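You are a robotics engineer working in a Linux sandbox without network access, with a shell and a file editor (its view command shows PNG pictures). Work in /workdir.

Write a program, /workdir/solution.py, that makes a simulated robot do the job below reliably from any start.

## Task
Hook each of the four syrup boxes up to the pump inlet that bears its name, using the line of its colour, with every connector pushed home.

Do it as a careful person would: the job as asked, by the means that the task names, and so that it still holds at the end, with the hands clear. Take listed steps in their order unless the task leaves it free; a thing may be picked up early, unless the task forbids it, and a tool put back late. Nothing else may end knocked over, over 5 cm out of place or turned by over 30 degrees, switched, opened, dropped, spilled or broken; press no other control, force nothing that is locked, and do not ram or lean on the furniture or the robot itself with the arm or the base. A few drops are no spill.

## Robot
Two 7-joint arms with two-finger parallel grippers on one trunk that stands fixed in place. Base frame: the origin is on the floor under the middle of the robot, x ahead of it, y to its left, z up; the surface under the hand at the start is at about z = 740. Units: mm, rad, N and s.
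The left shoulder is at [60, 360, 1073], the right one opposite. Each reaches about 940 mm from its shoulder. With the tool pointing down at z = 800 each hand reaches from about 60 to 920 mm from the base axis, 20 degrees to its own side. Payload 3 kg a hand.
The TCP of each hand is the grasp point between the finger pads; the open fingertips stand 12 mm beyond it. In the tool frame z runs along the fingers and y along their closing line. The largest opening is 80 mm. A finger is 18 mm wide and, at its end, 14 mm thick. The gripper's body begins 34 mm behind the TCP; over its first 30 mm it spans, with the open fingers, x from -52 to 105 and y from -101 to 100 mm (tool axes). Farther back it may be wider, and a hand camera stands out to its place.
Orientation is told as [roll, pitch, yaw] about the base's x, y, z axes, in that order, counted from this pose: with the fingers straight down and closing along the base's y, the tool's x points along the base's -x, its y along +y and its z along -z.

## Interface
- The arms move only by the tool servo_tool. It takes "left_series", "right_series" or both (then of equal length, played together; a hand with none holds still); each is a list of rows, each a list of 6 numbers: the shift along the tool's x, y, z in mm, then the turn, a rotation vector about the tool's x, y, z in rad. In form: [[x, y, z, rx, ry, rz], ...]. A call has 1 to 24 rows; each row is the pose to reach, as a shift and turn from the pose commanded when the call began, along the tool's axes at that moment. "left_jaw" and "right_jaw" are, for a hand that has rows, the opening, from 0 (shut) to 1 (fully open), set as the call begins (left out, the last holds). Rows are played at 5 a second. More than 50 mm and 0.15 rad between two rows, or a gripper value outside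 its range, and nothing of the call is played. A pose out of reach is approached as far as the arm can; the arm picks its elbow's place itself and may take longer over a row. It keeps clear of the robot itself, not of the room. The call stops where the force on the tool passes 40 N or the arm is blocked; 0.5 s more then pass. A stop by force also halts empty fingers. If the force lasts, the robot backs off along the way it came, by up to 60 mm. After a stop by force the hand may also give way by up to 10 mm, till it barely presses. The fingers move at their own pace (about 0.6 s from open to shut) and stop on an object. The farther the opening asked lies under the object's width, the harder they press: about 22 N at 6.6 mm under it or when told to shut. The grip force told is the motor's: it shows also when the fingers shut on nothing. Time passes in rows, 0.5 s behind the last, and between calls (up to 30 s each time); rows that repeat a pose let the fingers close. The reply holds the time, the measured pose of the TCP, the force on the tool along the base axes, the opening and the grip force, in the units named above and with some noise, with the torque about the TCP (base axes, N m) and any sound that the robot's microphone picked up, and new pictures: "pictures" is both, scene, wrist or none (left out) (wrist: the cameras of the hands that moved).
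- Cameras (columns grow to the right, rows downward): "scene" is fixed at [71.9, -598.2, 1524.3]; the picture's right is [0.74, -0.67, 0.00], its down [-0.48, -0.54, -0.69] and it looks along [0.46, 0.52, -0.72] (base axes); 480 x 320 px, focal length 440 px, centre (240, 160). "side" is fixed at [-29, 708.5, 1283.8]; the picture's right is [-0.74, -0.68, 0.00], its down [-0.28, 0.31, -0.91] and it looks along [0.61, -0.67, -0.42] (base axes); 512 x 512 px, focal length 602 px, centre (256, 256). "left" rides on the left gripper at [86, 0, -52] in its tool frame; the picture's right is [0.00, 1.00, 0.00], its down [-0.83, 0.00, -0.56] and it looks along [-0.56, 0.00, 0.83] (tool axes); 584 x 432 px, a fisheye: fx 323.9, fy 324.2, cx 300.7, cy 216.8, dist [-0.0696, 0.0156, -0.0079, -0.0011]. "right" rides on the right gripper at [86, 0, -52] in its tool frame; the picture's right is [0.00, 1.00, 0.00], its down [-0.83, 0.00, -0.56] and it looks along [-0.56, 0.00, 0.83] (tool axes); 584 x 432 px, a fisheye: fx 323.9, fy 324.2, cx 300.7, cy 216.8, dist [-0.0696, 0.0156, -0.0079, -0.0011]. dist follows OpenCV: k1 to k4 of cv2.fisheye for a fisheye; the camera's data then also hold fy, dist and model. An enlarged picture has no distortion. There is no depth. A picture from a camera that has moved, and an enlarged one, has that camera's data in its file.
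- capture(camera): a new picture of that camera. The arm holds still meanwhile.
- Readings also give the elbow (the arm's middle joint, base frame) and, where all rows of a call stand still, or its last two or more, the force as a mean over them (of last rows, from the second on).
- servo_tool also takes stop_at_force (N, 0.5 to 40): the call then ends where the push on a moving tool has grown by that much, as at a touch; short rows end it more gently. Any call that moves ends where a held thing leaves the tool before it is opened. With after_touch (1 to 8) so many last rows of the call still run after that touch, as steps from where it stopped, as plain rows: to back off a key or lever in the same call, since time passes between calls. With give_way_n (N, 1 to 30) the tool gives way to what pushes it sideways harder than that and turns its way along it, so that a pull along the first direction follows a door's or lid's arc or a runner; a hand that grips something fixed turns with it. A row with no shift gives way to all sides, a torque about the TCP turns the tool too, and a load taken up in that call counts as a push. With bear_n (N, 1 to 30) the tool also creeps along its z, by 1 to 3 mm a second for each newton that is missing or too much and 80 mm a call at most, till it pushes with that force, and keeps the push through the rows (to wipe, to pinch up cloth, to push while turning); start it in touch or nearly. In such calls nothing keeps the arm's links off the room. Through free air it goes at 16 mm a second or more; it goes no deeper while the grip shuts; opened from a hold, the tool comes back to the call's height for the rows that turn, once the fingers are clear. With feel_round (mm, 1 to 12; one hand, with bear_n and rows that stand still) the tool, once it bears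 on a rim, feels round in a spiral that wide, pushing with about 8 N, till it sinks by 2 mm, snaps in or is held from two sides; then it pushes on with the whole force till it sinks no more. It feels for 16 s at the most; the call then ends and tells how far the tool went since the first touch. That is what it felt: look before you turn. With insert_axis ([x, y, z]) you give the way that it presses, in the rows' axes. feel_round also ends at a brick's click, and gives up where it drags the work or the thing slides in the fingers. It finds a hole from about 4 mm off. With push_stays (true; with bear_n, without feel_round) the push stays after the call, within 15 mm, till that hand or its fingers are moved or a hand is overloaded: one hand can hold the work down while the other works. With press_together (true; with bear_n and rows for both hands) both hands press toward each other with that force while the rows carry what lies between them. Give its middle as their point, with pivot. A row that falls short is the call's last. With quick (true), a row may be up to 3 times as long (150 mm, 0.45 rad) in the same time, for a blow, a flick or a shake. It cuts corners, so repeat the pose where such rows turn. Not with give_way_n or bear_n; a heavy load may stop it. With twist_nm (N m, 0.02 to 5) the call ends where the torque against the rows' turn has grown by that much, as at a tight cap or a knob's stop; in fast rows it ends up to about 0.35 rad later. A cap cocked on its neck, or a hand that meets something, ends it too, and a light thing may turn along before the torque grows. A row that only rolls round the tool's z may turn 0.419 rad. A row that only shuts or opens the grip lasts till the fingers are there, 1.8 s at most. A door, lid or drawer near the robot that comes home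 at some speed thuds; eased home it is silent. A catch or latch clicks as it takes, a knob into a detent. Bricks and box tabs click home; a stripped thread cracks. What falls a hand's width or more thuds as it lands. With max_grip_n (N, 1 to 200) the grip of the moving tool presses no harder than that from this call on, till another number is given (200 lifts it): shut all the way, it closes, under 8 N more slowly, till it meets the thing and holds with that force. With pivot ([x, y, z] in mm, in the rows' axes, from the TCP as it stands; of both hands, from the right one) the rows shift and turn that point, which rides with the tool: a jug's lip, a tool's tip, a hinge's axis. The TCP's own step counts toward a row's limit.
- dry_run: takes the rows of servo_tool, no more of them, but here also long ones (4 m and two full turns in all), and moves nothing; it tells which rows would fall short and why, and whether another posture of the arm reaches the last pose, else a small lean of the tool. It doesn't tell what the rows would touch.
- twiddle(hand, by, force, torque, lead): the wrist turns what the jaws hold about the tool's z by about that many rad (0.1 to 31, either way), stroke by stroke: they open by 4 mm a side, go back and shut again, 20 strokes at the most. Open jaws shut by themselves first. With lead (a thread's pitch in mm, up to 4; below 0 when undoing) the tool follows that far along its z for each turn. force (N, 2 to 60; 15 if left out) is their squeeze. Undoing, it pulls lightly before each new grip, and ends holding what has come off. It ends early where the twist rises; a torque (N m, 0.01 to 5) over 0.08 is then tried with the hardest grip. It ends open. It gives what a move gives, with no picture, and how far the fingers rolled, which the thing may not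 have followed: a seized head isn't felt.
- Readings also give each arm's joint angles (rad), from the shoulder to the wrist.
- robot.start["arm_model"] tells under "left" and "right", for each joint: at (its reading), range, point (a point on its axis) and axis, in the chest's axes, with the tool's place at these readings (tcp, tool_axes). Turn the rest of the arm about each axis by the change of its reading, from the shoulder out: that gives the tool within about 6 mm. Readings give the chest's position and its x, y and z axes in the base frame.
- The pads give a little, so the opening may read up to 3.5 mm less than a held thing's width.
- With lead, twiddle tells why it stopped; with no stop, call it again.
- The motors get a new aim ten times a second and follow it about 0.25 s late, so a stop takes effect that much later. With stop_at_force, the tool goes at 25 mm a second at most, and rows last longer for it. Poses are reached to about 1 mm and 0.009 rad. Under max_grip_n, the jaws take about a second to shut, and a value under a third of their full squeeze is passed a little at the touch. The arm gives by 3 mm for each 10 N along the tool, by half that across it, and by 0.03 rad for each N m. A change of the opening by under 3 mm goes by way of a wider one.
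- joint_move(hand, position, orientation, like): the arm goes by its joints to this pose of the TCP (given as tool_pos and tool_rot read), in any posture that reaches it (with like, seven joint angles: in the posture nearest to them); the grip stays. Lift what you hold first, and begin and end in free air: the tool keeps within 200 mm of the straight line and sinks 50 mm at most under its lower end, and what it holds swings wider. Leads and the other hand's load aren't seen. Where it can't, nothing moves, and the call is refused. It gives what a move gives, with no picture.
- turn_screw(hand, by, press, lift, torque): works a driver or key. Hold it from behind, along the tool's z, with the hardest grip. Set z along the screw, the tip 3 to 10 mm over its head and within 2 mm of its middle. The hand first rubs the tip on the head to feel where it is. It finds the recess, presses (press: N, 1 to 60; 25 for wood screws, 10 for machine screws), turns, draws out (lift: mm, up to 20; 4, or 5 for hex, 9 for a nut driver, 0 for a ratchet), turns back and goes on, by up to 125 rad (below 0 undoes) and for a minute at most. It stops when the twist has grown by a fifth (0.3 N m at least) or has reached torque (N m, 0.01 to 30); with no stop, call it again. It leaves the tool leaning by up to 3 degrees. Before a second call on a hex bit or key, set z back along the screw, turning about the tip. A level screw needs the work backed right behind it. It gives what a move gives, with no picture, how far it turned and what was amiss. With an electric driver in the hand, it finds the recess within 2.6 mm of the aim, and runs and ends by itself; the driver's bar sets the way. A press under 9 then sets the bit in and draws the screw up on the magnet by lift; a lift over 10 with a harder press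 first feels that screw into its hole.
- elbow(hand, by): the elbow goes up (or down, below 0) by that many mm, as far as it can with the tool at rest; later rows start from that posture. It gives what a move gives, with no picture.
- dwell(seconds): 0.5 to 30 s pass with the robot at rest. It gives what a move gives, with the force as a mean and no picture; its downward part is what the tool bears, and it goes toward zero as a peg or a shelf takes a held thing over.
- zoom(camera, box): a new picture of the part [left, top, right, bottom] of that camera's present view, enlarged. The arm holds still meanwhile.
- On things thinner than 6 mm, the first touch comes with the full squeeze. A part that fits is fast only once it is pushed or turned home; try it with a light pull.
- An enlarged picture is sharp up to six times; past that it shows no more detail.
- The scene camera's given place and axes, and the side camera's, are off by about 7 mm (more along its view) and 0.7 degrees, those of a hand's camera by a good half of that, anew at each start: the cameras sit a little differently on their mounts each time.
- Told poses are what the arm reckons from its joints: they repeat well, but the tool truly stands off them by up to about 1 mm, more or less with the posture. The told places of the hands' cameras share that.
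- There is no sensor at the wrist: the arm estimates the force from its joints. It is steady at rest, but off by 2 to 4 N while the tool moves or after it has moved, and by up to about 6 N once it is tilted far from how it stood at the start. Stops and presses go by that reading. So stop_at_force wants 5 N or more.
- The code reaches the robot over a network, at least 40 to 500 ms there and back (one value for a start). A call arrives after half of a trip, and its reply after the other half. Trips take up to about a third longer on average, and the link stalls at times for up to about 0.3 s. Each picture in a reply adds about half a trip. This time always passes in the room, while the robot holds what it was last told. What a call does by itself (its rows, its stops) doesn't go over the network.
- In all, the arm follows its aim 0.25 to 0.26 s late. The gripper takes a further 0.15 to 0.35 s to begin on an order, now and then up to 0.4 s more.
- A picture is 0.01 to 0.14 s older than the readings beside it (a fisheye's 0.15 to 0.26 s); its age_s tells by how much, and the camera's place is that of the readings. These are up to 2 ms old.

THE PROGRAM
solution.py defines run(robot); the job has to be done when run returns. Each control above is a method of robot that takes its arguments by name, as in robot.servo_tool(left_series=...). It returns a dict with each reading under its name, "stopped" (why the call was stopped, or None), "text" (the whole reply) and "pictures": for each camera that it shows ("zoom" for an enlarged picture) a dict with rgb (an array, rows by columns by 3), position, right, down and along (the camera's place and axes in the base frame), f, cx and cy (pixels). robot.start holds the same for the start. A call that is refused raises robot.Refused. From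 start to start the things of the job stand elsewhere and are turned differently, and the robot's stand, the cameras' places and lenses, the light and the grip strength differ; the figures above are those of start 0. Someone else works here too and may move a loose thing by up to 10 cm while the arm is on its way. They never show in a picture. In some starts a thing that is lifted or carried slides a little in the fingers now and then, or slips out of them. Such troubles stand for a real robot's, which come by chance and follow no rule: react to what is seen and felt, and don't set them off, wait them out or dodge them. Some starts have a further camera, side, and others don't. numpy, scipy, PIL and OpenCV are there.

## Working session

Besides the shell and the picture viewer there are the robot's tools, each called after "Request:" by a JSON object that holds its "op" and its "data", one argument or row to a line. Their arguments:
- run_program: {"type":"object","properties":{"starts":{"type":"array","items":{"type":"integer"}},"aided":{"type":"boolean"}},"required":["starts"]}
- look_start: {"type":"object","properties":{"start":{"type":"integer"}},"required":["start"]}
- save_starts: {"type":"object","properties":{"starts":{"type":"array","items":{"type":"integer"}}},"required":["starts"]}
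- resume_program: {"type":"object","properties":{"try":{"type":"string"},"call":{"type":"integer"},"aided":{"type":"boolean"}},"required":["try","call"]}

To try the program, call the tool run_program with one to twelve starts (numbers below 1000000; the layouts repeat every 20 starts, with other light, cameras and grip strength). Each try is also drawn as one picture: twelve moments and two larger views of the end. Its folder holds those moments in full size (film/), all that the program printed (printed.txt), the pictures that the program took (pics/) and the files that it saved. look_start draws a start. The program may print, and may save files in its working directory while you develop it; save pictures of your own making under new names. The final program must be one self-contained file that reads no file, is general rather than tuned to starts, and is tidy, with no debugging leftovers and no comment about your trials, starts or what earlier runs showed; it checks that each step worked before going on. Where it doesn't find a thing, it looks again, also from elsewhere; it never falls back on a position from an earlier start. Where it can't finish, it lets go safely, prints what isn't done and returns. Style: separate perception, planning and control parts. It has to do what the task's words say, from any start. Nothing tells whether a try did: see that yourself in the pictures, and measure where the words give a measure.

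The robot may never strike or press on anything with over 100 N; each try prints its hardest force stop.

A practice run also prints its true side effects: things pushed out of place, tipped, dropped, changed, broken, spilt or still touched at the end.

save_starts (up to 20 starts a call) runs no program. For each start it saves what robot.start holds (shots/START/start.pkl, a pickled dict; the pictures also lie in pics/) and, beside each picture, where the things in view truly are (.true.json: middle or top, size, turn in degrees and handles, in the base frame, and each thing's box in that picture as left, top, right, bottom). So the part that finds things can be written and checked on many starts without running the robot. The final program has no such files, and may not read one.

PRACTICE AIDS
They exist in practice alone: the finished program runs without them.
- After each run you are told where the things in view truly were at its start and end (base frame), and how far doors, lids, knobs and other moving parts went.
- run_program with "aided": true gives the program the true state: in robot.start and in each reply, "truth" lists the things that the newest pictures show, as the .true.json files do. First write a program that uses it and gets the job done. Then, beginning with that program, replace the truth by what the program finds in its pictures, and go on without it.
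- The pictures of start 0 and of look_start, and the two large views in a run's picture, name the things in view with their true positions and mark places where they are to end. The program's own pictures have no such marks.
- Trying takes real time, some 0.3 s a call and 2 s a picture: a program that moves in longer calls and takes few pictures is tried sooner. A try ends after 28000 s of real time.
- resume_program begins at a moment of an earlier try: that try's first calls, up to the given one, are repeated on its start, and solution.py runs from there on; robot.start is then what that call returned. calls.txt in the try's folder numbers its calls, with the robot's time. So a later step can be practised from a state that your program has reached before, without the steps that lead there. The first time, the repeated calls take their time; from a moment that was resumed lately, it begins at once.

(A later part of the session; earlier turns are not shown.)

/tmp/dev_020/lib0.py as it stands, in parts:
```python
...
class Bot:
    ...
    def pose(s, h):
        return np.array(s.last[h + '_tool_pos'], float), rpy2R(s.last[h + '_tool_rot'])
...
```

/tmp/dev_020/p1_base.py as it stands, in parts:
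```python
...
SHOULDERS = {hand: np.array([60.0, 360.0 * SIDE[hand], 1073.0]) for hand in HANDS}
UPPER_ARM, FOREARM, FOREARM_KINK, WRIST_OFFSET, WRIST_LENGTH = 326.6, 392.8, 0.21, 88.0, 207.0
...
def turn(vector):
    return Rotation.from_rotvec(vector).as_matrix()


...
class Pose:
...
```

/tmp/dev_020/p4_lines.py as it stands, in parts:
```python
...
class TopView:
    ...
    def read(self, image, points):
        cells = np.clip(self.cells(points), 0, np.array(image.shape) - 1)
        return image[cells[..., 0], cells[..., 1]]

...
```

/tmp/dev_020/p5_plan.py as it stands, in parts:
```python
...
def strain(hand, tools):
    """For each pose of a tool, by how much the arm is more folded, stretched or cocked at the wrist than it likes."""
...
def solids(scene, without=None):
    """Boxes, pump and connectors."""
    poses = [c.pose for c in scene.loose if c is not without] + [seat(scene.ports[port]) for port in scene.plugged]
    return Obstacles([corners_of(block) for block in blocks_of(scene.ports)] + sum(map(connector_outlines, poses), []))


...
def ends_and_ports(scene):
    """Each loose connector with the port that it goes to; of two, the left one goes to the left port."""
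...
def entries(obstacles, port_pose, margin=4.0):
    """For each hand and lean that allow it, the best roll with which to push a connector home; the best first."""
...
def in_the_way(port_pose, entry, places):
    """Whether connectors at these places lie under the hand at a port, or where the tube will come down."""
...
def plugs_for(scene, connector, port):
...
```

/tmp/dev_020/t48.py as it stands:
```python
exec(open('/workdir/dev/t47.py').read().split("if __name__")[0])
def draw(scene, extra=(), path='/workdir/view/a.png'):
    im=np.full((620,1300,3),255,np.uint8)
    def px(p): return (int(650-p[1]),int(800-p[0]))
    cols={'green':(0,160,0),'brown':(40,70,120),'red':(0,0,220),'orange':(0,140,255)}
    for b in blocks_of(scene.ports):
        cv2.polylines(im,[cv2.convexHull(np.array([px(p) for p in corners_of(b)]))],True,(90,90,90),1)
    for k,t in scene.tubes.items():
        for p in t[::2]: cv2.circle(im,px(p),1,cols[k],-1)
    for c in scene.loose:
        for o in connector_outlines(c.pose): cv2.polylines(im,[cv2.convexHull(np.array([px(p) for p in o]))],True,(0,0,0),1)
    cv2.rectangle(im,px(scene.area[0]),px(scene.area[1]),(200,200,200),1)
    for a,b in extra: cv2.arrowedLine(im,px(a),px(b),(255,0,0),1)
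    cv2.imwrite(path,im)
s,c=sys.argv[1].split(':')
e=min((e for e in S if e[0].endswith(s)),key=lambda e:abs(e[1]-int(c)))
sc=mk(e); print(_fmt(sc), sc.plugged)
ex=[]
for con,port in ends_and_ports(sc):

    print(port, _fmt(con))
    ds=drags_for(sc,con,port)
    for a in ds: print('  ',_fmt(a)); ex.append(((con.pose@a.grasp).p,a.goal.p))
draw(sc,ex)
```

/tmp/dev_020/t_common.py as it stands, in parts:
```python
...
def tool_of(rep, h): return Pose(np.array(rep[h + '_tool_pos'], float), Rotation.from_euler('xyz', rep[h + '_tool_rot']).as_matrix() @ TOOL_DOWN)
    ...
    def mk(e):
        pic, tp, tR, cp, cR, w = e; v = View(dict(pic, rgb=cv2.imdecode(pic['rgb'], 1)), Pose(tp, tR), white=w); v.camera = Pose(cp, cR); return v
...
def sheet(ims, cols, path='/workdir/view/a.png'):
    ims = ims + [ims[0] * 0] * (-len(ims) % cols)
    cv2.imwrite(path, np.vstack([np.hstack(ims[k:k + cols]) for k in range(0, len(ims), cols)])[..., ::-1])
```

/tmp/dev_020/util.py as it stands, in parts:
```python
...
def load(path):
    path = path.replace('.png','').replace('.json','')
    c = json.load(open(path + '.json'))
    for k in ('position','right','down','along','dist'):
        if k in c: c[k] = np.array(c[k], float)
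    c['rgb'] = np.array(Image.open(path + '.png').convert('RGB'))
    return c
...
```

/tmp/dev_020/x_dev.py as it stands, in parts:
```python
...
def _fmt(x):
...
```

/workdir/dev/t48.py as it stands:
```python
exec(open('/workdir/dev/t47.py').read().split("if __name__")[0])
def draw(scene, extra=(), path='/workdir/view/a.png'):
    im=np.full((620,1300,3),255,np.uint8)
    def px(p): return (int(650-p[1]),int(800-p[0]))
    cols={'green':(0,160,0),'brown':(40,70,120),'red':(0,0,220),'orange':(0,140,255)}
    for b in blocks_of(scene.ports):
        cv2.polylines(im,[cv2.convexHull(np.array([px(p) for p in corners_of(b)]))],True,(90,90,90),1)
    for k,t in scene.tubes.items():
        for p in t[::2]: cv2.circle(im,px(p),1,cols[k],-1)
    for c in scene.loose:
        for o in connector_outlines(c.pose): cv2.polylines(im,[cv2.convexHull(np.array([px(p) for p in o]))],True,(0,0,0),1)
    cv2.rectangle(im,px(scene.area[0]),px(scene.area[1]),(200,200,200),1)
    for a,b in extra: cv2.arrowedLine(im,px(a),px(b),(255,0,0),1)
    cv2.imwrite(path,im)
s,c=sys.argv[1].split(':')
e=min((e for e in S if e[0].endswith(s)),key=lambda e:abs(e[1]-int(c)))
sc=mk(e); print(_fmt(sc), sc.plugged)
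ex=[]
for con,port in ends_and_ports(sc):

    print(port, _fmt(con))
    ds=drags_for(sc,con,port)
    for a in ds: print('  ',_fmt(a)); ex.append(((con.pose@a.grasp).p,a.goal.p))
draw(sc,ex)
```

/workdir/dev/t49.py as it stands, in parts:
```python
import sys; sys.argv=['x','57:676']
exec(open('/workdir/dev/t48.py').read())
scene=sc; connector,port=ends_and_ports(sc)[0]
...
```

```bash
cd /workdir/dev; cp scenes.pkl scenes019.pkl; time python3 scenes.py 020_start61 020_start64 020_start70 020_start77 020_start69 020_start72 020_start66 020_start60 020_start62 020_start65 | tail -1
cat > t50.py <<'EOF'
exec(open('/workdir/dev/t48.py').read().split("s,c=sys")[0])
ims=[]
for a in sys.argv[1:]:
    s,c=a.split(':')
    e=min((e for e in S if e[0].endswith(s)),key=lambda e:abs(e[1]-int(c))); sc=mk(e)
    fixed=solids(replace(sc,loose=[])); print(a)
    ends={p:c for c,p in ends_and_ports(sc)}
    for p,c in ends.items():
        o=entries(fixed,sc.ports[p])
        hind=[_fmt(q) for q in ends if q!=p and in_the_way(sc.ports[p],o[0],ends[q].pose.p[None])[0]]
        pl=sorted(plugs_for(sc,c,p),key=lambda a:a.cost)
        print('  ',_fmt(p),'best %s c%.0f l%.0f r%.0f s%.0f'%(o[0].hand,o[0].cost,np.degrees(o[0].lean),np.degrees(o[0].roll),o[0].strain),'hind',hind,[_fmt(x).split(' grasp ')[0][5:6]+_fmt(x).split(' grasp y0')[1] for x in pl[:2]])
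    draw(sc); im=cv2.imread('/workdir/view/a.png')[150:620,50:1250]; cv2.putText(im,a,(5,20),0,0.7,(0,0,0),2); ims.append(cv2.resize(im,None,fx=0.6,fy=0.6,interpolation=cv2.INTER_AREA)[...,::-1])
sheet(ims,2)
EOF
python3 t50.py 61:448 61:477 61:507 61:564 61:655 61:731 70:254 70:349
```

```text
Traceback (most recent call last):
  File "/workdir/dev/scenes.py", line 23, in <module>
    out.append((f,c,{tuple(k):(v.p,v.yaw) for k,v in ob.ports.items()},[tuple(p) for p in ob.plugged],loose,{k:ob.tube(k,tops).astype(np.float32) for k in COLOURS},ob.area))
                                                                        ~~~~~^^^
TypeError: 'NoneType' object is not iterable

real	0m3.569s
user	0m3.031s
sys	0m0.511s
Traceback (most recent call last):
  File "/workdir/dev/t50.py", line 5, in <module>
    e=min((e for e in S if e[0].endswith(s)),key=lambda e:abs(e[1]-int(c))); sc=mk(e)
ValueError: min() iterable argument is empty
```

View /workdir/view/a.png

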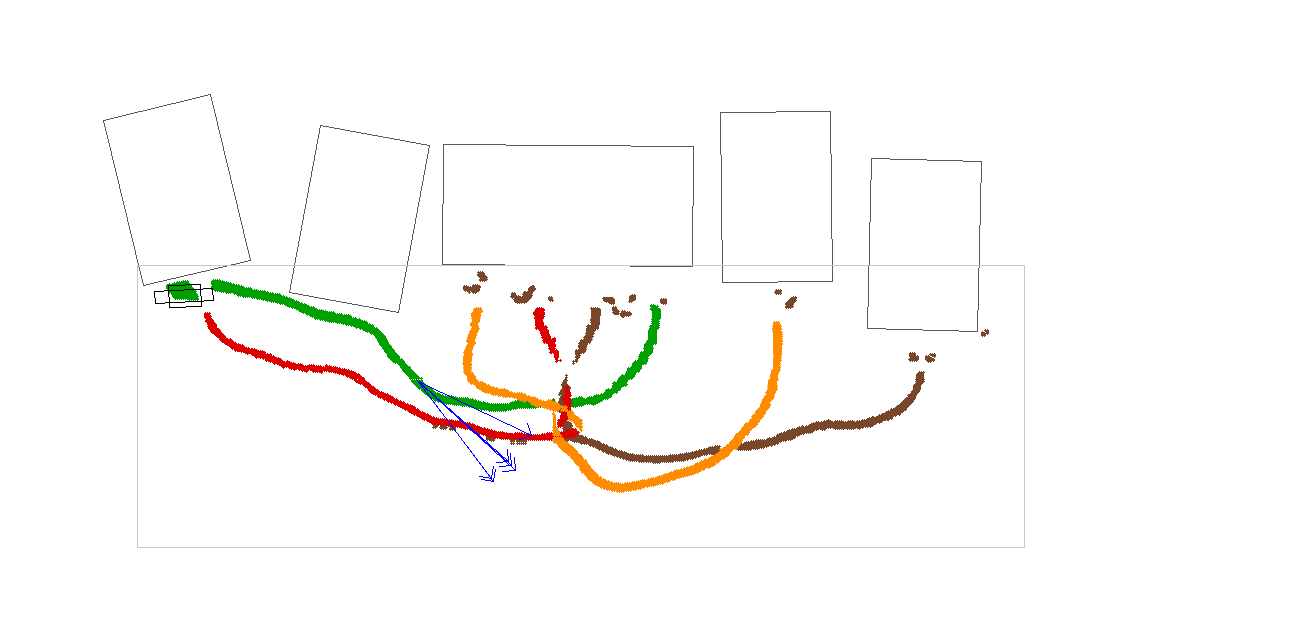

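```bash
cd /workdir/dev; sed -i "s/m=re.search(r'\\\\((\\\\w+):(\\\\w+) ',l)/m=re.search(r'(pump|box):(\\\\w+) ',l)/" scenes.py; grep -n "m=re" scenes.py; time python3 scenes.py 020_start61 020_start64 020_start70 020_start77 020_start69 020_start72 020_start66 020_start60 020_start62 020_start65 | tail -1; python3 t50.py 61:448 61:477 61:507 61:564 61:655 61:731 70:254 70:349
```

```text
13:            m=re.search(r'(pump|box):(\w+) ',l); last=Port(*m.groups()) if m else None
020_start65 170
61:448
   box:green best right c13 l23 r0 s13 hind ['box:red'] []
   box:red best left c18 l23 r-15 s3 hind [] ['r l23 cost 59 roll 25 easy 1 tube 7', 'r l27 cost 62 roll 25 easy 1 tube 7']
   box:orange best left c0 l23 r0 s0 hind [] ['l l19 cost 11 roll 0 easy 1 tube 36', 'l l23 cost 13 roll 0 easy 1 tube 36']
61:477
   box:green best right c13 l23 r0 s13 hind ['box:red'] []
   box:red best left c18 l23 r-15 s3 hind [] ['r l23 cost 41 roll 25 easy 1 tube 3', 'r l27 cost 44 roll 25 easy 1 tube 4']
   box:orange best left c0 l23 r0 s0 hind [] ['l l19 cost 11 roll 0 easy 1 tube 36', 'l l23 cost 13 roll 0 easy 1 tube 36']
61:507
   box:green best right c13 l23 r0 s13 hind [] ['r l23 cost 13 roll 0 easy 1 tube 37', 'r l27 cost 16 roll 0 easy 1 tube 34']
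   box:red best left c18 l23 r-15 s3 hind [] ['r l23 cost 41 roll 25 easy 1 tube 1', 'r l27 cost 44 roll 25 easy 1 tube 2']
   box:orange best left c0 l23 r0 s0 hind [] ['l l19 cost 11 roll 0 easy 1 tube 36', 'l l23 cost 13 roll 0 easy 1 tube 36']
61:564
   box:green best right c13 l23 r0 s13 hind ['box:red'] ['r l23 cost 13 roll 0 easy 1 tube 27', 'r l27 cost 16 roll 0 easy 1 tube 21']
   box:red best left c18 l23 r-15 s3 hind [] ['r l23 cost 41 roll 25 easy 1 tube 1', 'r l27 cost 50 roll 25 easy 1 tube 2']
   box:orange best left c0 l23 r0 s0 hind [] ['l l19 cost 11 roll 0 easy 1 tube 36', 'l l23 cost 13 roll 0 easy 1 tube 36']
61:655
   box:green best right c13 l23 r0 s13 hind [] ['r l23 cost 13 roll 0 easy 1 tube 65', 'r l27 cost 16 roll 0 easy 1 tube 62']
   box:red best left c18 l23 r-15 s3 hind [] ['r l23 cost 53 roll 25 easy 1 tube 0', 'r l19 cost 55 roll 25 easy 1 tube -1']
   box:orange best left c0 l23 r0 s0 hind [] ['l l19 cost 11 roll 0 easy 1 tube 36', 'l l23 cost 13 roll 0 easy 1 tube 36']
61:731
   box:green best right c13 l23 r0 s13 hind [] ['r l23 cost 13 roll 0 easy 1 tube -2', 'r l27 cost 16 roll 0 easy 1 tube -2']
70:254
   box:green best right c5 l23 r0 s5 hind [] ['r l23 cost 6 roll 0 easy 1 tube 29', 'l l23 cost 8 roll 5 easy 1 tube 29']
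   box:brown best left c20 l23 r-5 s15 hind ['box:orange'] []
   box:red best left c17 l23 r15 s2 hind ['box:green'] ['r l31 cost 65 roll 0 easy 0 tube 52', 'r l27 cost 72 roll 5 easy 0 tube 55']
   box:orange best left c1 l23 r0 s1 hind [] ['l l27 cost 29 roll 0 easy 1 tube 137', 'l l31 cost 30 roll 0 easy 1 tube 134']
70:349
   box:green best right c5 l23 r0 s5 hind [] ['r l23 cost 5 roll 0 easy 1 tube 40', 'r l27 cost 8 roll 0 easy 1 tube 39']
   box:brown best left c20 l23 r-5 s15 hind ['box:orange'] []
   box:red best left c17 l23 r15 s2 hind ['box:green'] ['r l23 cost 44 roll 5 easy 1 tube 5', 'r l27 cost 52 roll 5 easy 0 tube 5']
   box:orange best left c1 l23 r0 s1 hind [] ['l l27 cost 29 roll 0 easy 1 tube 131', 'l l31 cost 30 roll 0 easy 1 tube 127']
real	1m1.330s
user	0m59.628s
sys	0m1.997s
```

```bash
cd /workdir/dev; awk '$1>=470 && $1<=478' ../runs/020_start61/trace.txt | cut -c1-300; echo; cat ../runs/020_*/trace.txt | grep " dry " | grep -v "every row" | sed -E 's/^ *[0-9]+ +dry //; s/[0-9.]+/N/g' | cut -c1-150 | sort | uniq -c | sort -rn | head; cat ../runs/020_*/trace.txt | grep -c "every row"
```

```text
470   capture {'camera': 'right'} 
470 scene  -> Scene(green 409 355 y42; red 400 285 y30; orange 290 -244 y-72)
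471   joint l t962 n0 {'hand': 'left'} p [ 416.2  620.3 1138.2] r [-0.5  0.1 -0.2] F [-0.7  0.2  0.3] w 79.6  
472   servo l t963 n4 {'left_jaw': 1.0} p [ 415.8  619.8 1138. ] r [ 0.5 -0.2  0.3] F [-0.3 -0.7  1.1] w 79.6  
473   dry right right hand would fall short: row 7, 8 (row 7: the arm is stretched; short by 27.0 mm and 0.0 rad; another posture of the arm reaches the last pose)
474   dry right right hand would fall short: row 7 (row 7: the arm is stretched; short by 19.0 mm and 0.0 rad; another posture of the arm reaches the last pose)
475   dry right right hand would fall short: row 7 (row 7: the arm is stretched; short by 19.0 mm and 0.0 rad; another posture of the arm reaches the last pose)
476   dry right right hand would fall short: row 7, 8 (row 7: the arm is stretched; short by 28.0 mm and 0.0 rad; another posture of the arm reaches the last pose)
477   dry left every row is in reach
477 choose  -> [left Shift left box:red at 400 285 y30 grasp y-90 l-0 cost 68 goal 400 221 f-73 l-0]
478   servo l t968 n14 {'left_jaw': 1.0} p [433.5 224.7 987.3] r [  0.2  15.  -59.9] F [ 0.7 -1.6 -0.3] w 79.6  

     66 right right hand would fall short: row N, N (row N: the arm is stretched; short by N mm and N rad; another posture of the arm reaches the last pose)
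     22 left left hand would fall short: row N, N (row N: the arm is stretched; short by N mm and N rad; another posture of the arm reaches the last pose)
     19 right right hand would fall short: row N (row N: the arm is stretched; short by N mm and N rad; another posture of the arm reaches the last pose)
     13 left left hand would fall short: row N (row N: the arm would meet the robot's body; short by N mm and N rad; another posture of the arm reaches the la
     10 left left hand would fall short: row N (row N: the arm is stretched; short by N mm and N rad; another posture of the arm reaches the last pose)
      2 right right hand would fall short: row N, N, N (row N: the arm is stretched; short by N mm and N rad; another posture of the arm reaches the last pose
      2 left left hand would fall short: row N (row N: joint N, N, N at its end (N is at the shoulder); short by N mm and N rad; another posture of the arm re
      1 right right hand would fall short: row N, N, N, N (row N: the arm would meet the robot's body; short by N mm and N rad; another posture of the arm rea
      1 left left hand would fall short: row N, N, N, N (row N: joint N, N at its end (N is at the shoulder); short by N mm and N rad; another posture of the 
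      1 left left hand would fall short: row N (row N: joint N, N, N at its end (N is at the shoulder); short by N mm and N rad; no clear posture reaches the 
860
```

View /workdir/view/a.png

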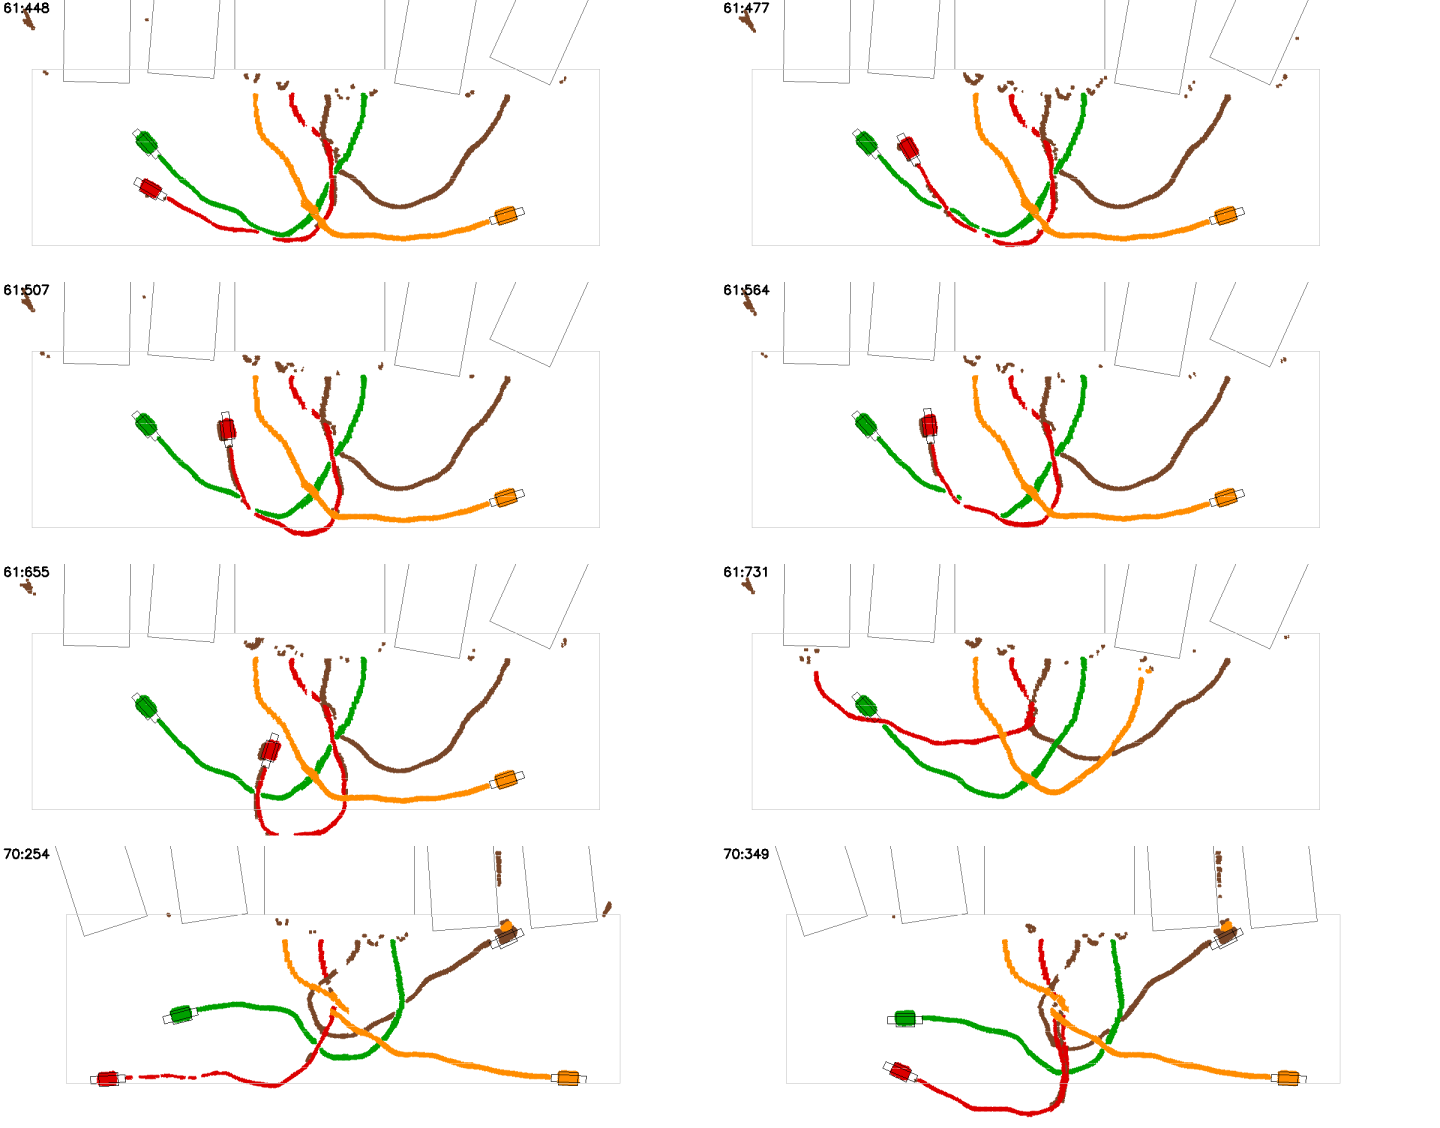

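```bash
cd /workdir/dev; cat > t51.py <<'EOF'
exec(open('/workdir/dev/t_common.py').read())
rows=[]
for f in sorted(glob.glob('/workdir/runs/020_*')+glob.glob('/workdir/runs/019_*')):
    start,log=pickle.load(open(f+'/log.pkl','rb'))[:2]; rd=dict(start)
    for i,(n,kw,rep) in enumerate(log):
        if n=='dry_run':
            h='left' if 'left_series' in kw else 'right'; base=tool_of(rd,h)
            P=[base@Pose(np.array(r[:3]),turn(r[3:])) for r in kw[h+'_series']]
            m=re.search(r'\(row (\d+): ([^;]*); short by ([\d.]+) mm',rep['text'])
            bad=int(m.group(1))-1 if m else len(P)
            for k,p in enumerate(P[:bad+1]):
                pt=p.R[:,2]; w=p.p-WRIST_LENGTH*pt; o=w-SHOULDERS[h]
                al=o@pt; ac=np.linalg.norm(np.cross(o,pt))
                rows.append((f[-2:],i+1,h,k,len(P),k==bad and m.group(2)[:22],float(m.group(3)) if k==bad else 0,np.hypot(al,ac-88),np.hypot(al,ac+88),al,ac,*p.p,*w,strain(h,[p])[0]))
        else: rd.update(rep)
ok=np.array([r[7:] for r in rows if not r[5]])
print('ok span pct',np.percentile(ok[:,0],[50,90,99,99.8,100]))
seen=set()
for r in rows:
    if r[5]:
        key=(r[0],r[2],r[5],round(r[7]/8))
        if key in seen: continue
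        seen.add(key); print(*r[:7],np.round(r[7:]).astype(int))
print(np.round(ok[np.argsort(-ok[:,0])[:12]]).astype(int))
EOF
python3 t51.py | cut -c1-170
```

```text
ok span pct [327.78 537.06 707.51 718.87 720.6 ]
44 35 left 0 8 the arm would meet the 23.0 [ 154  302 -113  192  242  288  988  250  341 1187   81]
44 41 right 0 2 the arm would meet the 61.0 [ 427  600  100  503  227  198  985  213  119 1176    0]
44 61 right 1 3 joint 2, 7 at its end  102.0 [362 535  74 442 363 -31 799 304   8 994   0]
44 63 right 1 4 joint 2, 7 at its end  16.0 [ 286  457   90  360  374 -123  822  311  -93 1017    0]
44 64 right 2 5 joint 2, 7 at its end  116.0 [ 342  517   44  427  333  -31  822  274    8 1017    0]
44 65 right 1 4 joint 2, 7 at its end  31.0 [ 266  437   80  342  344 -123  822  281  -93 1017    0]
44 66 right 2 5 joint 2, 7 at its end  130.0 [ 327  503   36  413  303  -31  822  244    8 1017    0]
44 67 right 1 4 joint 2, 7 at its end  54.0 [ 242  414   68  320  304 -123  822  241  -93 1017    0]
44 68 right 1 5 the arm would meet the 37.0 [ 202  364  105  260  345 -216  822  279 -193 1017   50]
44 69 right 1 4 the arm would meet the 121.0 [ 217  390   53  298  254 -123  822  191  -93 1017   18]
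44 70 right 1 5 the arm would meet the 87.0 [ 165  327   89  227  295 -216  822  229 -193 1017   87]
44 71 right 1 3 joint 2, 7 at its end  101.0 [ 354  530   29  441  363  -31  847  304    8 1042    0]
44 72 right 1 4 joint 2, 7 at its end  16.0 [ 282  455   66  362  374 -123  847  311  -93 1042    0]
44 73 right 2 5 joint 2, 7 at its end  116.0 [ 339  514   21  426  333  -31  847  274    8 1042    0]
44 75 right 1 5 the arm would meet the 7.0 [ 227  394   95  294  385 -216  847  319 -193 1042   13]
44 76 right 1 4 the arm would meet the 73.0 [ 237  411   45  321  304 -123  847  241  -93 1042    0]
44 77 right 1 5 the arm would meet the 48.0 [ 194  362   82  264  345 -216  847  279 -193 1042   46]
44 78 right 1 4 the arm would meet the 135.0 [ 212  387   29  298  254 -123  847  191  -93 1042   23]
44 79 right 1 5 the arm would meet the 98.0 [ 156  325   66  230  295 -216  847  229 -193 1042   80]
44 265 left 0 8 the arm would meet the 13.0 [ 166  318 -112  210  249  261  988  263  313 1187   69]
44 371 right 1 4 joint 4 at its end (1  11.0 [ 165  340   26  251  240 -256  800  274 -245 1004   70]
44 372 right 2 5 joint 4 at its end (1  148.0 [ 183  358   32  268  191 -166  800  226 -158 1004   52]
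44 373 right 1 4 joint 4 at its end (1  74.0 [ 133  307   33  217  200 -256  800  234 -245 1004  102]
44 374 right 1 5 joint 4 at its end (1  28.0 [ 147  321   31  232  248 -347  800  281 -331 1004   88]
44 375 right 1 4 joint 4 at its end (1  128.0 [  99  269   41  178  150 -256  800  184 -245 1004  136]
44 376 right 1 5 joint 4 at its end (1  78.0 [ 102  274   39  183  198 -347  800  231 -331 1004  133]
44 452 right 0 8 joint 2, 4 at its end  34.0 [ 153  322  -62  228  270 -212  988  218 -226 1187   82]
44 610 left 1 3 joint 4, 6 at its end  198.0 [230 406   5 318 359 438 848 293 564 998   5]
44 611 left 1 4 joint 4, 6 at its end  80.0 [ 124  272   96  167  318  310  848  248  370 1034  150]
44 612 left 2 5 joint 4, 6 at its end  219.0 [209 385  -5 297 329 438 848 263 564 998  26]
44 613 left 1 4 joint 4, 6 at its end  92.0 [ 100  242   86  139  288  310  848  218  370 1034  178]
44 614 left 1 5 joint 4 at its end (1  4.0 [ 164  334   60  241  277  183  848  213  167 1044   71]
44 615 left 1 4 joint 4, 6 at its end  110.0 [  74  203   73  102  248  310  848  178  370 1034  205]
44 616 left 1 5 joint 4 at its end (1  44.0 [ 141  312   48  220  237  183  848  173  167 1044   94]
44 617 left 1 4 joint 4, 6 at its end  141.0 [  64  155   56   56  198  310  848  128  370 1034  244]
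44 618 left 1 5 joint 4 at its end (1  94.0 [ 119  292   32  202  187  183  848  123  167 1044  116]
44 619 left 1 3 joint 4 at its end (1  221.0 [ 223  397  -44  306  359  438  915  293  564 1065   12]
44 620 left 1 4 joint 4 at its end (1  103.0 [ 105  277   36  187  318  310  915  248  370 1101  130]
44 621 left 2 5 joint 4 at its end (1  251.0 [ 202  374  -53  283  329  438  915  263  564 1065   33]
44 622 left 1 4 joint 4 at its end (1  113.0 [  75  248   26  159  288  310  915  218  370 1101  160]
44 623 left 1 5 joint 2, 4 at its end  17.0 [ 161  337   -4  249  277  183  915  213  167 1111   74]
44 624 left 1 4 joint 4 at its end (1  134.0 [  35  209   13  121  248  310  915  178  370 1101  200]
44 625 left 1 5 joint 4 at its end (1  60.0 [ 139  315  -16  226  237  183  915  173  167 1111   96]
44 626 left 1 4 joint 4 at its end (1  169.0 [  15  162   -4   74  198  310  915  128  370 1101  429]
44 628 left 1 3 joint 2, 4 at its end  214.0 [ 226  397  -69  303  359  438  950  293  564 1100    9]
44 629 left 1 4 joint 4 at its end (1  101.0 [ 110  286    5  198  318  310  950  248  370 1136  125]
44 630 left 2 5 joint 2, 4 at its end  242.0 [ 205  374  -79  278  329  438  950  263  564 1100   30]
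44 631 left 1 4 joint 4 at its end (1  110.0 [  82  258   -5  170  288  310  950  218  370 1136  153]
44 632 left 1 5 joint 2, 4 at its end  8.0 [ 170  344  -37  254  277  183  950  213  167 1146   65]
44 633 left 1 4 joint 2, 4 at its end  128.0 [  48  221  -19  133  248  310  950  178  370 1136  187]
44 634 left 1 5 joint 2, 4 at its end  48.0 [ 150  322  -49  230  237  183  950  173  167 1146   85]
44 636 left 1 5 joint 2, 4 at its end  98.0 [ 134  301  -65  206  187  183  950  123  167 1146  101]
44 637 left 1 3 joint 2, 4 at its end  199.0 [ 233  400  -94  301  359  438  985  293  564 1135    2]
44 638 left 1 4 joint 2, 4 at its end  85.0 [ 125  300  -27  210  318  310  985  248  370 1171  110]
44 639 left 2 5 joint 2, 4 at its end  231.0 [ 214  378 -104  275  329  438  985  263  564 1135   21]
44 640 left 1 4 joint 2, 4 at its end  98.0 [ 101  273  -37  182  288  310  985  218  370 1171  134]
44 641 left 2 5 joint 2, 4 at its end  251.0 [ 198  356 -114  250  299  438  985  233  564 1135   37]
44 642 left 1 4 joint 2, 4 at its end  119.0 [  76  238  -50  145  248  310  985  178  370 1171  159]
44 644 left 1 4 joint 2, 4 at its end  152.0 [  68  198  -67   99  198  310  985  128  370 1171  167]
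44 672 left 1 3 joint 4 at its end (1  272.0 [219 395  21 307 359 438 848 278 561 994  16]
44 676 left 2 5 the arm would meet the 238.0 [180 356  -3 268 299 438 848 218 561 994  55]
44 678 left 1 5 joint 4 at its end (1  13.0 [ 151  317   70  221  236  149  848  156  151 1039   90]
44 680 left 2 5 the arm would meet the 278.0 [141 314 -38 223 209 438 848 128 561 994  94]
44 681 left 1 3 joint 4 at its end (1  241.0 [ 210  385  -26  296  359  438  915  278  561 1061   25]
44 682 left 1 4 joint 4 at its end (1  110.0 [  97  264   50  171  318  294  915  237  360 1094  138]
44 683 left 2 5 joint 4 at its end (1  277.0 [ 189  363  -38  273  329  438  915  248  561 1061   46]
44 684 left 1 4 joint 4 at its end (1  121.0 [  68  235   39  144  288  294  915  207  360 1094  167]
44 688 left 1 4 joint 4 at its end (1  174.0 [  27  149    4   61  198  294  915  117  360 1094  371]
44 689 left 1 5 joint 4 at its end (1  105.0 [ 128  304  -10  216  186  149  915  106  151 1106  107]
44 694 left 2 5 joint 2, 4 at its end  292.0 [ 175  342  -74  246  299  438  950  218  561 1096   60]
44 702 left 1 4 joint 2, 4 at its end  113.0 [  87  261  -22  172  288  294  985  207  360 1164  148]
44 703 left 2 5 joint 2, 4 at its end  284.0 [ 184  346  -99  243  299  438  985  218  561 1131   51]
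44 706 left 1 4 joint 4 at its end (1  165.0 [  57  188  -57   92  198  294  985  117  360 1164  178]
44 734 left 1 3 the arm would meet the 208.0 [219 395  22 306 359 437 848 278 560 993  16]
44 737 left 1 4 the arm would meet the 121.0 [ 119  258  103  149  316  318  848  234  380 1027  168]
44 738 left 2 5 joint 4 at its end (1  238.0 [180 356  -2 268 299 437 848 218 560 993  55]
44 739 left 1 4 the arm would meet the 148.0 [  90  219   87  113  276  318  848  194  380 1027  204]
44 740 left 2 5 joint 3, 4 at its end  241.0 [158 334 -17 245 259 437 848 178 560 993  77]
44 741 left 1 4 joint 3, 4 at its end  174.0 [  69  173   67   71  226  318  848  144  380 1027  238]
44 742 left 1 5 joint 3, 4 at its end  38.0 [ 120  284   67  188  243  199  848  162  193 1038  123]
44 745 left 2 5 the arm would meet the 220.0 [ 189  363  -38  273  329  437  915  248  560 1061   46]
44 746 left 1 4 the arm would meet the 98.0 [  94  262   44  170  316  318  915  234  380 1095  141]
44 750 left 1 4 joint 4 at its end (1  165.0 [   8  177    8   88  226  318  915  144  380 1095  244]
44 768 left 1 4 joint 2, 4 at its end  151.0 [  58  209  -52  114  226  318  985  144  380 1165  177]
44 769 left 1 5 the arm would meet the 77.0 [ 139  307  -60  213  243  199  985  162  193 1175   96]
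44 798 left 2 5 joint 4 at its end (1  175.0 [171 347   8 259 298 438 849 205 558 990  64]
44 837 right 0 5 the arm is stretched 45.0 [ 759  927 -250  805  554  272  988  607  271 1187  183]
44 915 left 0 8 the arm would meet the 79.0 [ 102  236  -93  129  204  399  988  154  419 1187  133]
44 918 right 0 8 the arm would meet the 117.0 [ 707  879 -160  776  204  399  988  154  419 1187  231]
44 955 right 0 8 the arm would meet the 59.0 [ 736  908 -176  803  234  420  988  187  444 1187  252]
44 983 left 0 8 the arm would meet the 68.0 [ 108  251  -92  146  219  405  988  170  426 1187  127]
44 986 right 0 8 the arm would meet the 82.0 [ 716  889 -167  785  219  405  988  170  426 1187  234]
44 1023 right 0 8 the arm would meet the 66.0 [ 700  872 -152  771  232  388  988  182  408 1187  196]
44 1081 right 0 8 the arm would meet the 47.0 [ 691  864 -142  765  231  383  988  180  400 1187  184]
46 529 right 0 1 joint 6, 7 at its end  81.0 [ 366  539   80  445  561 -214  985  483 -236 1175    0]
52 115 left 0 8 the arm would meet the 24.0 [ 143  304  -83  205  232  217  988  226  270 1187   92]
52 172 right 0 1 joint 5, 6 at its end  53.0 [ 239  410  -74  315  386 -261 1045  315 -251 1239    0]
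57 48 right 1 3 joint 2, 7 at its end  102.0 [307 481  60 389 302 -62 798 204  -8 971   0]
57 49 right 1 4 joint 2, 7 at its end  19.0 [ 285  448  132  341  360 -105  798  253  -67  971    8]
57 50 right 2 5 joint 2, 7 at its end  115.0 [297 472  46 381 272 -62 798 174  -8 971   0]
57 51 right 1 4 joint 2, 7 at its end  37.0 [ 269  434  116  330  330 -105  798  223  -67  971    5]
57 53 right 1 4 joint 2, 7 at its end  64.0 [ 251  419   96  320  290 -105  798  183  -67  971    1]
57 54 right 2 5 joint 2, 7 at its end  145.0 [282 457  13 369 202 -62 798 104  -8 971   0]
57 55 right 1 4 joint 2, 7 at its end  102.0 [ 233  405   70  311  240 -105  798  133  -67  971    2]
57 58 right 1 4 joint 2, 7 at its end  12.0 [ 264  439   33  349  360 -105  915  253  -67 1088    0]
57 61 right 2 5 the arm would meet the 142.0 [ 277  449  -67  356  242  -62  915  144   -8 1089    0]
57 62 right 1 4 the arm would meet the 81.0 [ 230  406   -3  318  290 -105  915  183  -67 1088    5]
57 63 right 1 5 the arm would meet the 22.0 [ 226  396   77  301  378 -148  915  266 -128 1088    9]
57 64 right 1 4 the arm would meet the 136.0 [ 215  390  -28  301  240 -105  915  133  -67 1088   20]
57 65 right 1 5 the arm would meet the 73.0 [ 194  367   50  275  328 -148  915  216 -128 1088   41]
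57 74 right 1 5 the arm would meet the 66.0 [ 196  371   21  283  328 -148  950  216 -128 1123   39]
57 75 right 1 3 joint 3, 7 at its end  26.0 [ 306  476  -97  378  302  -62  985  204   -8 1159    0]
57 77 right 2 5 joint 3, 7 at its end  45.0 [ 297  465 -111  364  272  -62  985  174   -8 1159    0]
57 79 right 2 5 joint 3, 7 at its end  62.0 [ 291  456 -126  350  242  -62  985  144   -8 1159    0]
57 82 right 1 4 joint 3, 7 at its end  19.0 [ 230  399  -87  301  240 -105  985  133  -67 1158    5]
57 88 right 0 1 the arm would meet the 117.0 [ 244  420   -3  332  372 -144  985  264 -112 1158    0]
57 90 right 0 1 joint 2, 4, 7 at its e 80.0 [ 174  326  117  217  372 -144  985  198 -157 1096   95]
57 213 left 0 8 the arm would meet the 16.0 [ 160  313 -109  205  265  310  988  262  364 1187   75]
57 484 left 4 7 the arm would meet the 18.0 [151 267 143 137 312 301 801 205 267 974 165]
57 487 right 0 7 the arm is stretched 210.0 [ 907 1078 -238  963  573  451  988  626  447 1187  493]
57 499 left 1 3 joint 3, 6 at its end  69.0 [218 333 197 181 397 443 798 301 433 981  92]
57 500 left 1 4 joint 3, 6 at its end  42.0 [236 356 206 202 418 451 798 322 441 982  68]
57 501 left 2 5 joint 3, 6 at its end  92.0 [195 306 183 157 367 443 798 271 433 981 122]
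57 503 left 1 5 joint 3, 6 at its end  21.0 [254 379 215 223 438 460 798 343 450 982  62]
57 504 left 1 4 joint 3, 6 at its end  114.0 [183 292 174 147 348 451 798 252 441 982 137]
57 505 left 1 5 joint 3, 6 at its end  63.0 [222 342 197 191 398 460 798 303 450 982  84]
57 506 left 1 4 joint 3, 6 at its end  162.0 [152 250 151 111 298 451 798 202 441 982 182]
57 508 left 1 3 joint 3, 6 at its end  35.0 [ 205  331  177  192  397  443  821  301  433 1004   96]
57 509 left 1 4 joint 6 at its end (1  11.0 [ 224  353  186  213  418  451  821  322  441 1005   71]
57 511 left 1 4 joint 3, 6 at its end  38.0 [ 199  325  172  188  388  451  821  292  441 1005  102]
57 512 left 2 5 joint 6 at its end (1  90.0 [ 158  275  149  143  337  443  821  241  433 1004  157]
57 513 left 1 4 joint 6 at its end (1  81.0 [ 168  289  153  156  348  451  821  252  441 1005  142]
57 514 left 1 5 joint 6 at its end (1  23.0 [ 210  339  177  201  398  460  821  303  450 1005   87]
57 515 left 1 4 joint 6 at its end (1  130.0 [ 134  245  130  120  298  451  821  202  441 1005  188]
57 517 left 1 3 joint 4, 6 at its end  13.0 [ 193  329  154  203  397  443  846  301  433 1029   97]
57 519 left 2 5 joint 4, 6 at its end  42.0 [ 167  301  140  178  367  443  846  271  433 1029  128]
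57 520 left 1 4 joint 4, 6 at its end  20.0 [ 187  324  150  199  388  451  846  292  441 1030  103]
57 521 left 2 5 joint 4, 6 at its end  70.0 [ 143  273  126  154  337  443  846  241  433 1029  157]
57 522 left 1 4 joint 4, 6 at its end  58.0 [ 153  287  131  167  348  451  846  252  441 1030  142]
57 523 left 1 5 joint 4, 6 at its end  5.0 [ 198  338  155  212  398  460  846  303  450 1030   88]
57 524 left 1 4 joint 4, 6 at its end  108.0 [ 116  243  108  130  298  451  846  202  441 1030  187]
57 525 left 1 5 joint 4, 6 at its end  55.0 [ 156  292  131  173  348  460  846  253  450 1030  137]
57 526 left 0 3 the arm can't take tha 8.0 [ 277  438  140  327  498  460  915  403  450 1098   13]
57 535 left 1 3 the arm would meet the 34.0 [ 174  344   63  250  397  443  950  301  433 1133   61]
57 536 left 1 4 the arm would meet the 16.0 [ 197  366   72  271  418  451  950  322  441 1133   38]
57 537 left 2 5 the arm would meet the 68.0 [ 146  317   49  225  367  443  950  271  433 1133   89]
57 538 left 1 4 the arm would meet the 46.0 [ 168  339   58  246  388  451  950  292  441 1133   67]
57 539 left 2 5 the arm would meet the 98.0 [ 118  291   35  201  337  443  950  241  433 1133  117]
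57 540 left 1 4 the arm would meet the 85.0 [ 131  304   40  213  348  451  950  252  441 1133  104]
57 541 left 1 5 the arm would meet the 34.0 [ 182  352   63  258  398  460  950  303  450 1133   53]
57 542 left 1 4 the arm would meet the 131.0 [  87  262   17  173  298  451  950  202  441 1133  148]
57 543 left 1 5 the arm would meet the 85.0 [ 135  308   40  218  348  460  950  253  450 1133  100]
57 550 left 1 5 the arm would meet the 11.0 [ 189  363   32  274  398  460  985  303  450 1168   46]
57 551 left 1 4 the arm would meet the 111.0 [ 101  277  -14  188  298  451  985  202  441 1168  134]
61 78 right 0 7 the arm is stretched 17.0 [ 733  902 -234  783  551  244  988  604  238 1187  127]
61 96 left 0 1 the arm would meet the 185.0 [ 221  395  -41  305  365  218  985  297  195 1179   14]
61 97 left 0 1 the arm would meet the 183.0 [ 163  336   38  246  365  218  985  247  218 1156   72]
61 98 left 0 1 the arm would meet the 160.0 [ 130  285   88  184  365  218  985  212  235 1124  132]
61 99 left 0 1 the arm would meet the 187.0 [ 297  457 -152  343  365  218  985  361  165 1185    0]
61 100 left 0 1 the arm would meet the 166.0 [ 123  239  119  119  365  218  985  185  247 1084  194]
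61 101 left 0 1 the arm would meet the 183.0 [ 277  452  -26  363  419  193  985  352  170 1179    0]
61 103 left 0 1 the arm would meet the 156.0 [ 189  340  130  226  419  193  985  266  209 1124   83]
61 327 left 0 8 the arm is stretched 69.0 [ 780  950 -229  834  464 -365  988  518 -365 1187  227]
61 354 left 0 8 the arm is stretched 45.0 [ 759  929 -217  816  418 -368  988  472 -368 1187  183]
61 473 right 6 8 the arm is stretched 27.0 [730 868 492 627 468 438 795 386 360 968 120]
61 505 right 5 8 the arm is stretched 3.0 [721 861 472 632 441 439 795 372 358 972 101]
61 756 right 0 8 the arm is stretched 38.0 [ 753  921 -238  802  500  305  988  554  305 1187  168]
62 291 right 0 7 the arm is stretched 41.0 [ 754  920 -281  788  577  233  988  630  241 1187  172]
64 103 right 1 8 the arm would meet the 3.0 [ 320  457 -238  302  267 -156  985  332 -108 1176    0]
64 322 right 0 8 the arm is stretched 75.0 [ 785  956 -221  842  432  390  988  486  390 1187  237]
64 349 right 0 8 the arm is stretched 63.0 [ 775  945 -222  830  436  375  988  490  375 1187  215]
66 357 left 0 8 the arm is stretched 31.0 [ 745  914 -233  796  478 -313  988  532 -313 1187  153]
66 445 left 0 1 joint 3 at its end (1  167.0 [ 371  546   48  456  562  245  985  491  248 1180    0]
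69 187 left 1 8 joint 2, 7 at its end  17.0 [ 452  597 -293  432  430  138  985  504  106 1176    0]
69 326 right 0 7 the arm is stretched 42.0 [ 753  921 -259  795  631  190  988  684  185 1187  170]
69 327 right 0 7 the arm is stretched 59.0 [ 768  934 -284  802  631  202  988  684  207 1187  202]
69 328 right 0 7 the arm is stretched 21.0 [ 736  905 -231  787  629  178  988  681  164 1187  134]
69 344 left 0 1 the arm would meet the 149.0 [ 214  389  -28  300  344  177  985  239  133 1158   21]
69 345 left 0 1 the arm would meet the 137.0 [ 165  338   39  248  344  177  985  199  159 1131   70]
69 346 left 0 1 joint 2, 4, 7 at its e 156.0 [ 138  300   79  201  344  177  985  171  177 1099  113]
69 347 left 0 1 the arm would meet the 157.0 [ 282  446 -126  340  344  177  985  293   99 1169    0]
69 348 left 0 1 joint 2, 4, 7 at its e 166.0 [ 127  273  101  166  344  177  985  152  189 1059  150]
69 349 left 0 1 the arm would meet the 138.0 [ 269  445   -9  357  395  145  985  290  100 1158    0]
69 350 left 0 1 the arm would meet the 124.0 [ 222  392   72  298  395  145  985  249  126 1131   13]
69 351 left 0 1 joint 2, 4, 7 at its e 135.0 [ 196  352  121  243  395  145  985  222  144 1099   67]
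69 528 left 0 8 the arm is stretched 57.0 [ 765  935 -225  819  450 -355  988  504 -355 1187  194]
70 510 left 0 7 the arm is stretched 7.0 [ 724  894 -217  779  563 -229  988  615 -217 1187  109]
70 547 left 0 7 the arm is stretched 40.0 [ 751  918 -257  793  571 -243  988  624 -243 1187  164]
72 76 left 0 8 the arm is stretched 4.0 [ 723  892 -211  779  394 -339  988  448 -339 1187  105]
72 154 left 0 7 the arm is stretched 71.0 [ 784  953 -250  831  533 -320  988  586 -321 1187  235]
72 155 left 0 7 the arm is stretched 53.0 [ 766  936 -218  822  532 -308  988  585 -299 1187  196]
72 392 left 0 8 the arm is stretched 38.0 [ 753  922 -231  805  472 -326  988  525 -326 1187  169]
77 714 right 0 8 the arm is stretched 32.0 [ 747  917 -210  804  392  368  988  446  368 1187  156]
77 743 right 0 8 the arm is stretched 45.0 [ 759  929 -211  817  394  381  988  448  381 1187  182]
77 869 right 0 8 the arm is stretched 58.0 [ 770  941 -211  829  394  394  988  448  394 1187  205]
77 900 right 0 8 the arm is stretched 64.0 [ 775  946 -211  834  395  399  988  449  399 1187  216]
[[ 721  861  472  632  441  439  795  372  358  972  101]
 [ 721  861  472  632  441  439  795  372  358  972  101]
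 [ 721  861  472  632  441  439  795  372  358  972  101]
 [ 721  861  472  632  441  439  795  372  358  972  101]
 [ 721  861  472  632  441  439  795  372  358  972  101]
 [ 721  861  472  632  441  439  795  372  358  972  101]
 [ 721  861  472  632  441  439  795  372  358  972  101]
 [ 720  890 -215  775  410 -327  988  464 -327 1187  101]
 [ 719  858  481  623  440  439  795  358  360  968   98]
 [ 719  858  481  623  440  439  795  358  360  968   98]
 [ 719  858  481  623  440  439  795  358  360  968   98]
 [ 719  858  481  623  440  439  795  358  360  968   98]]
```

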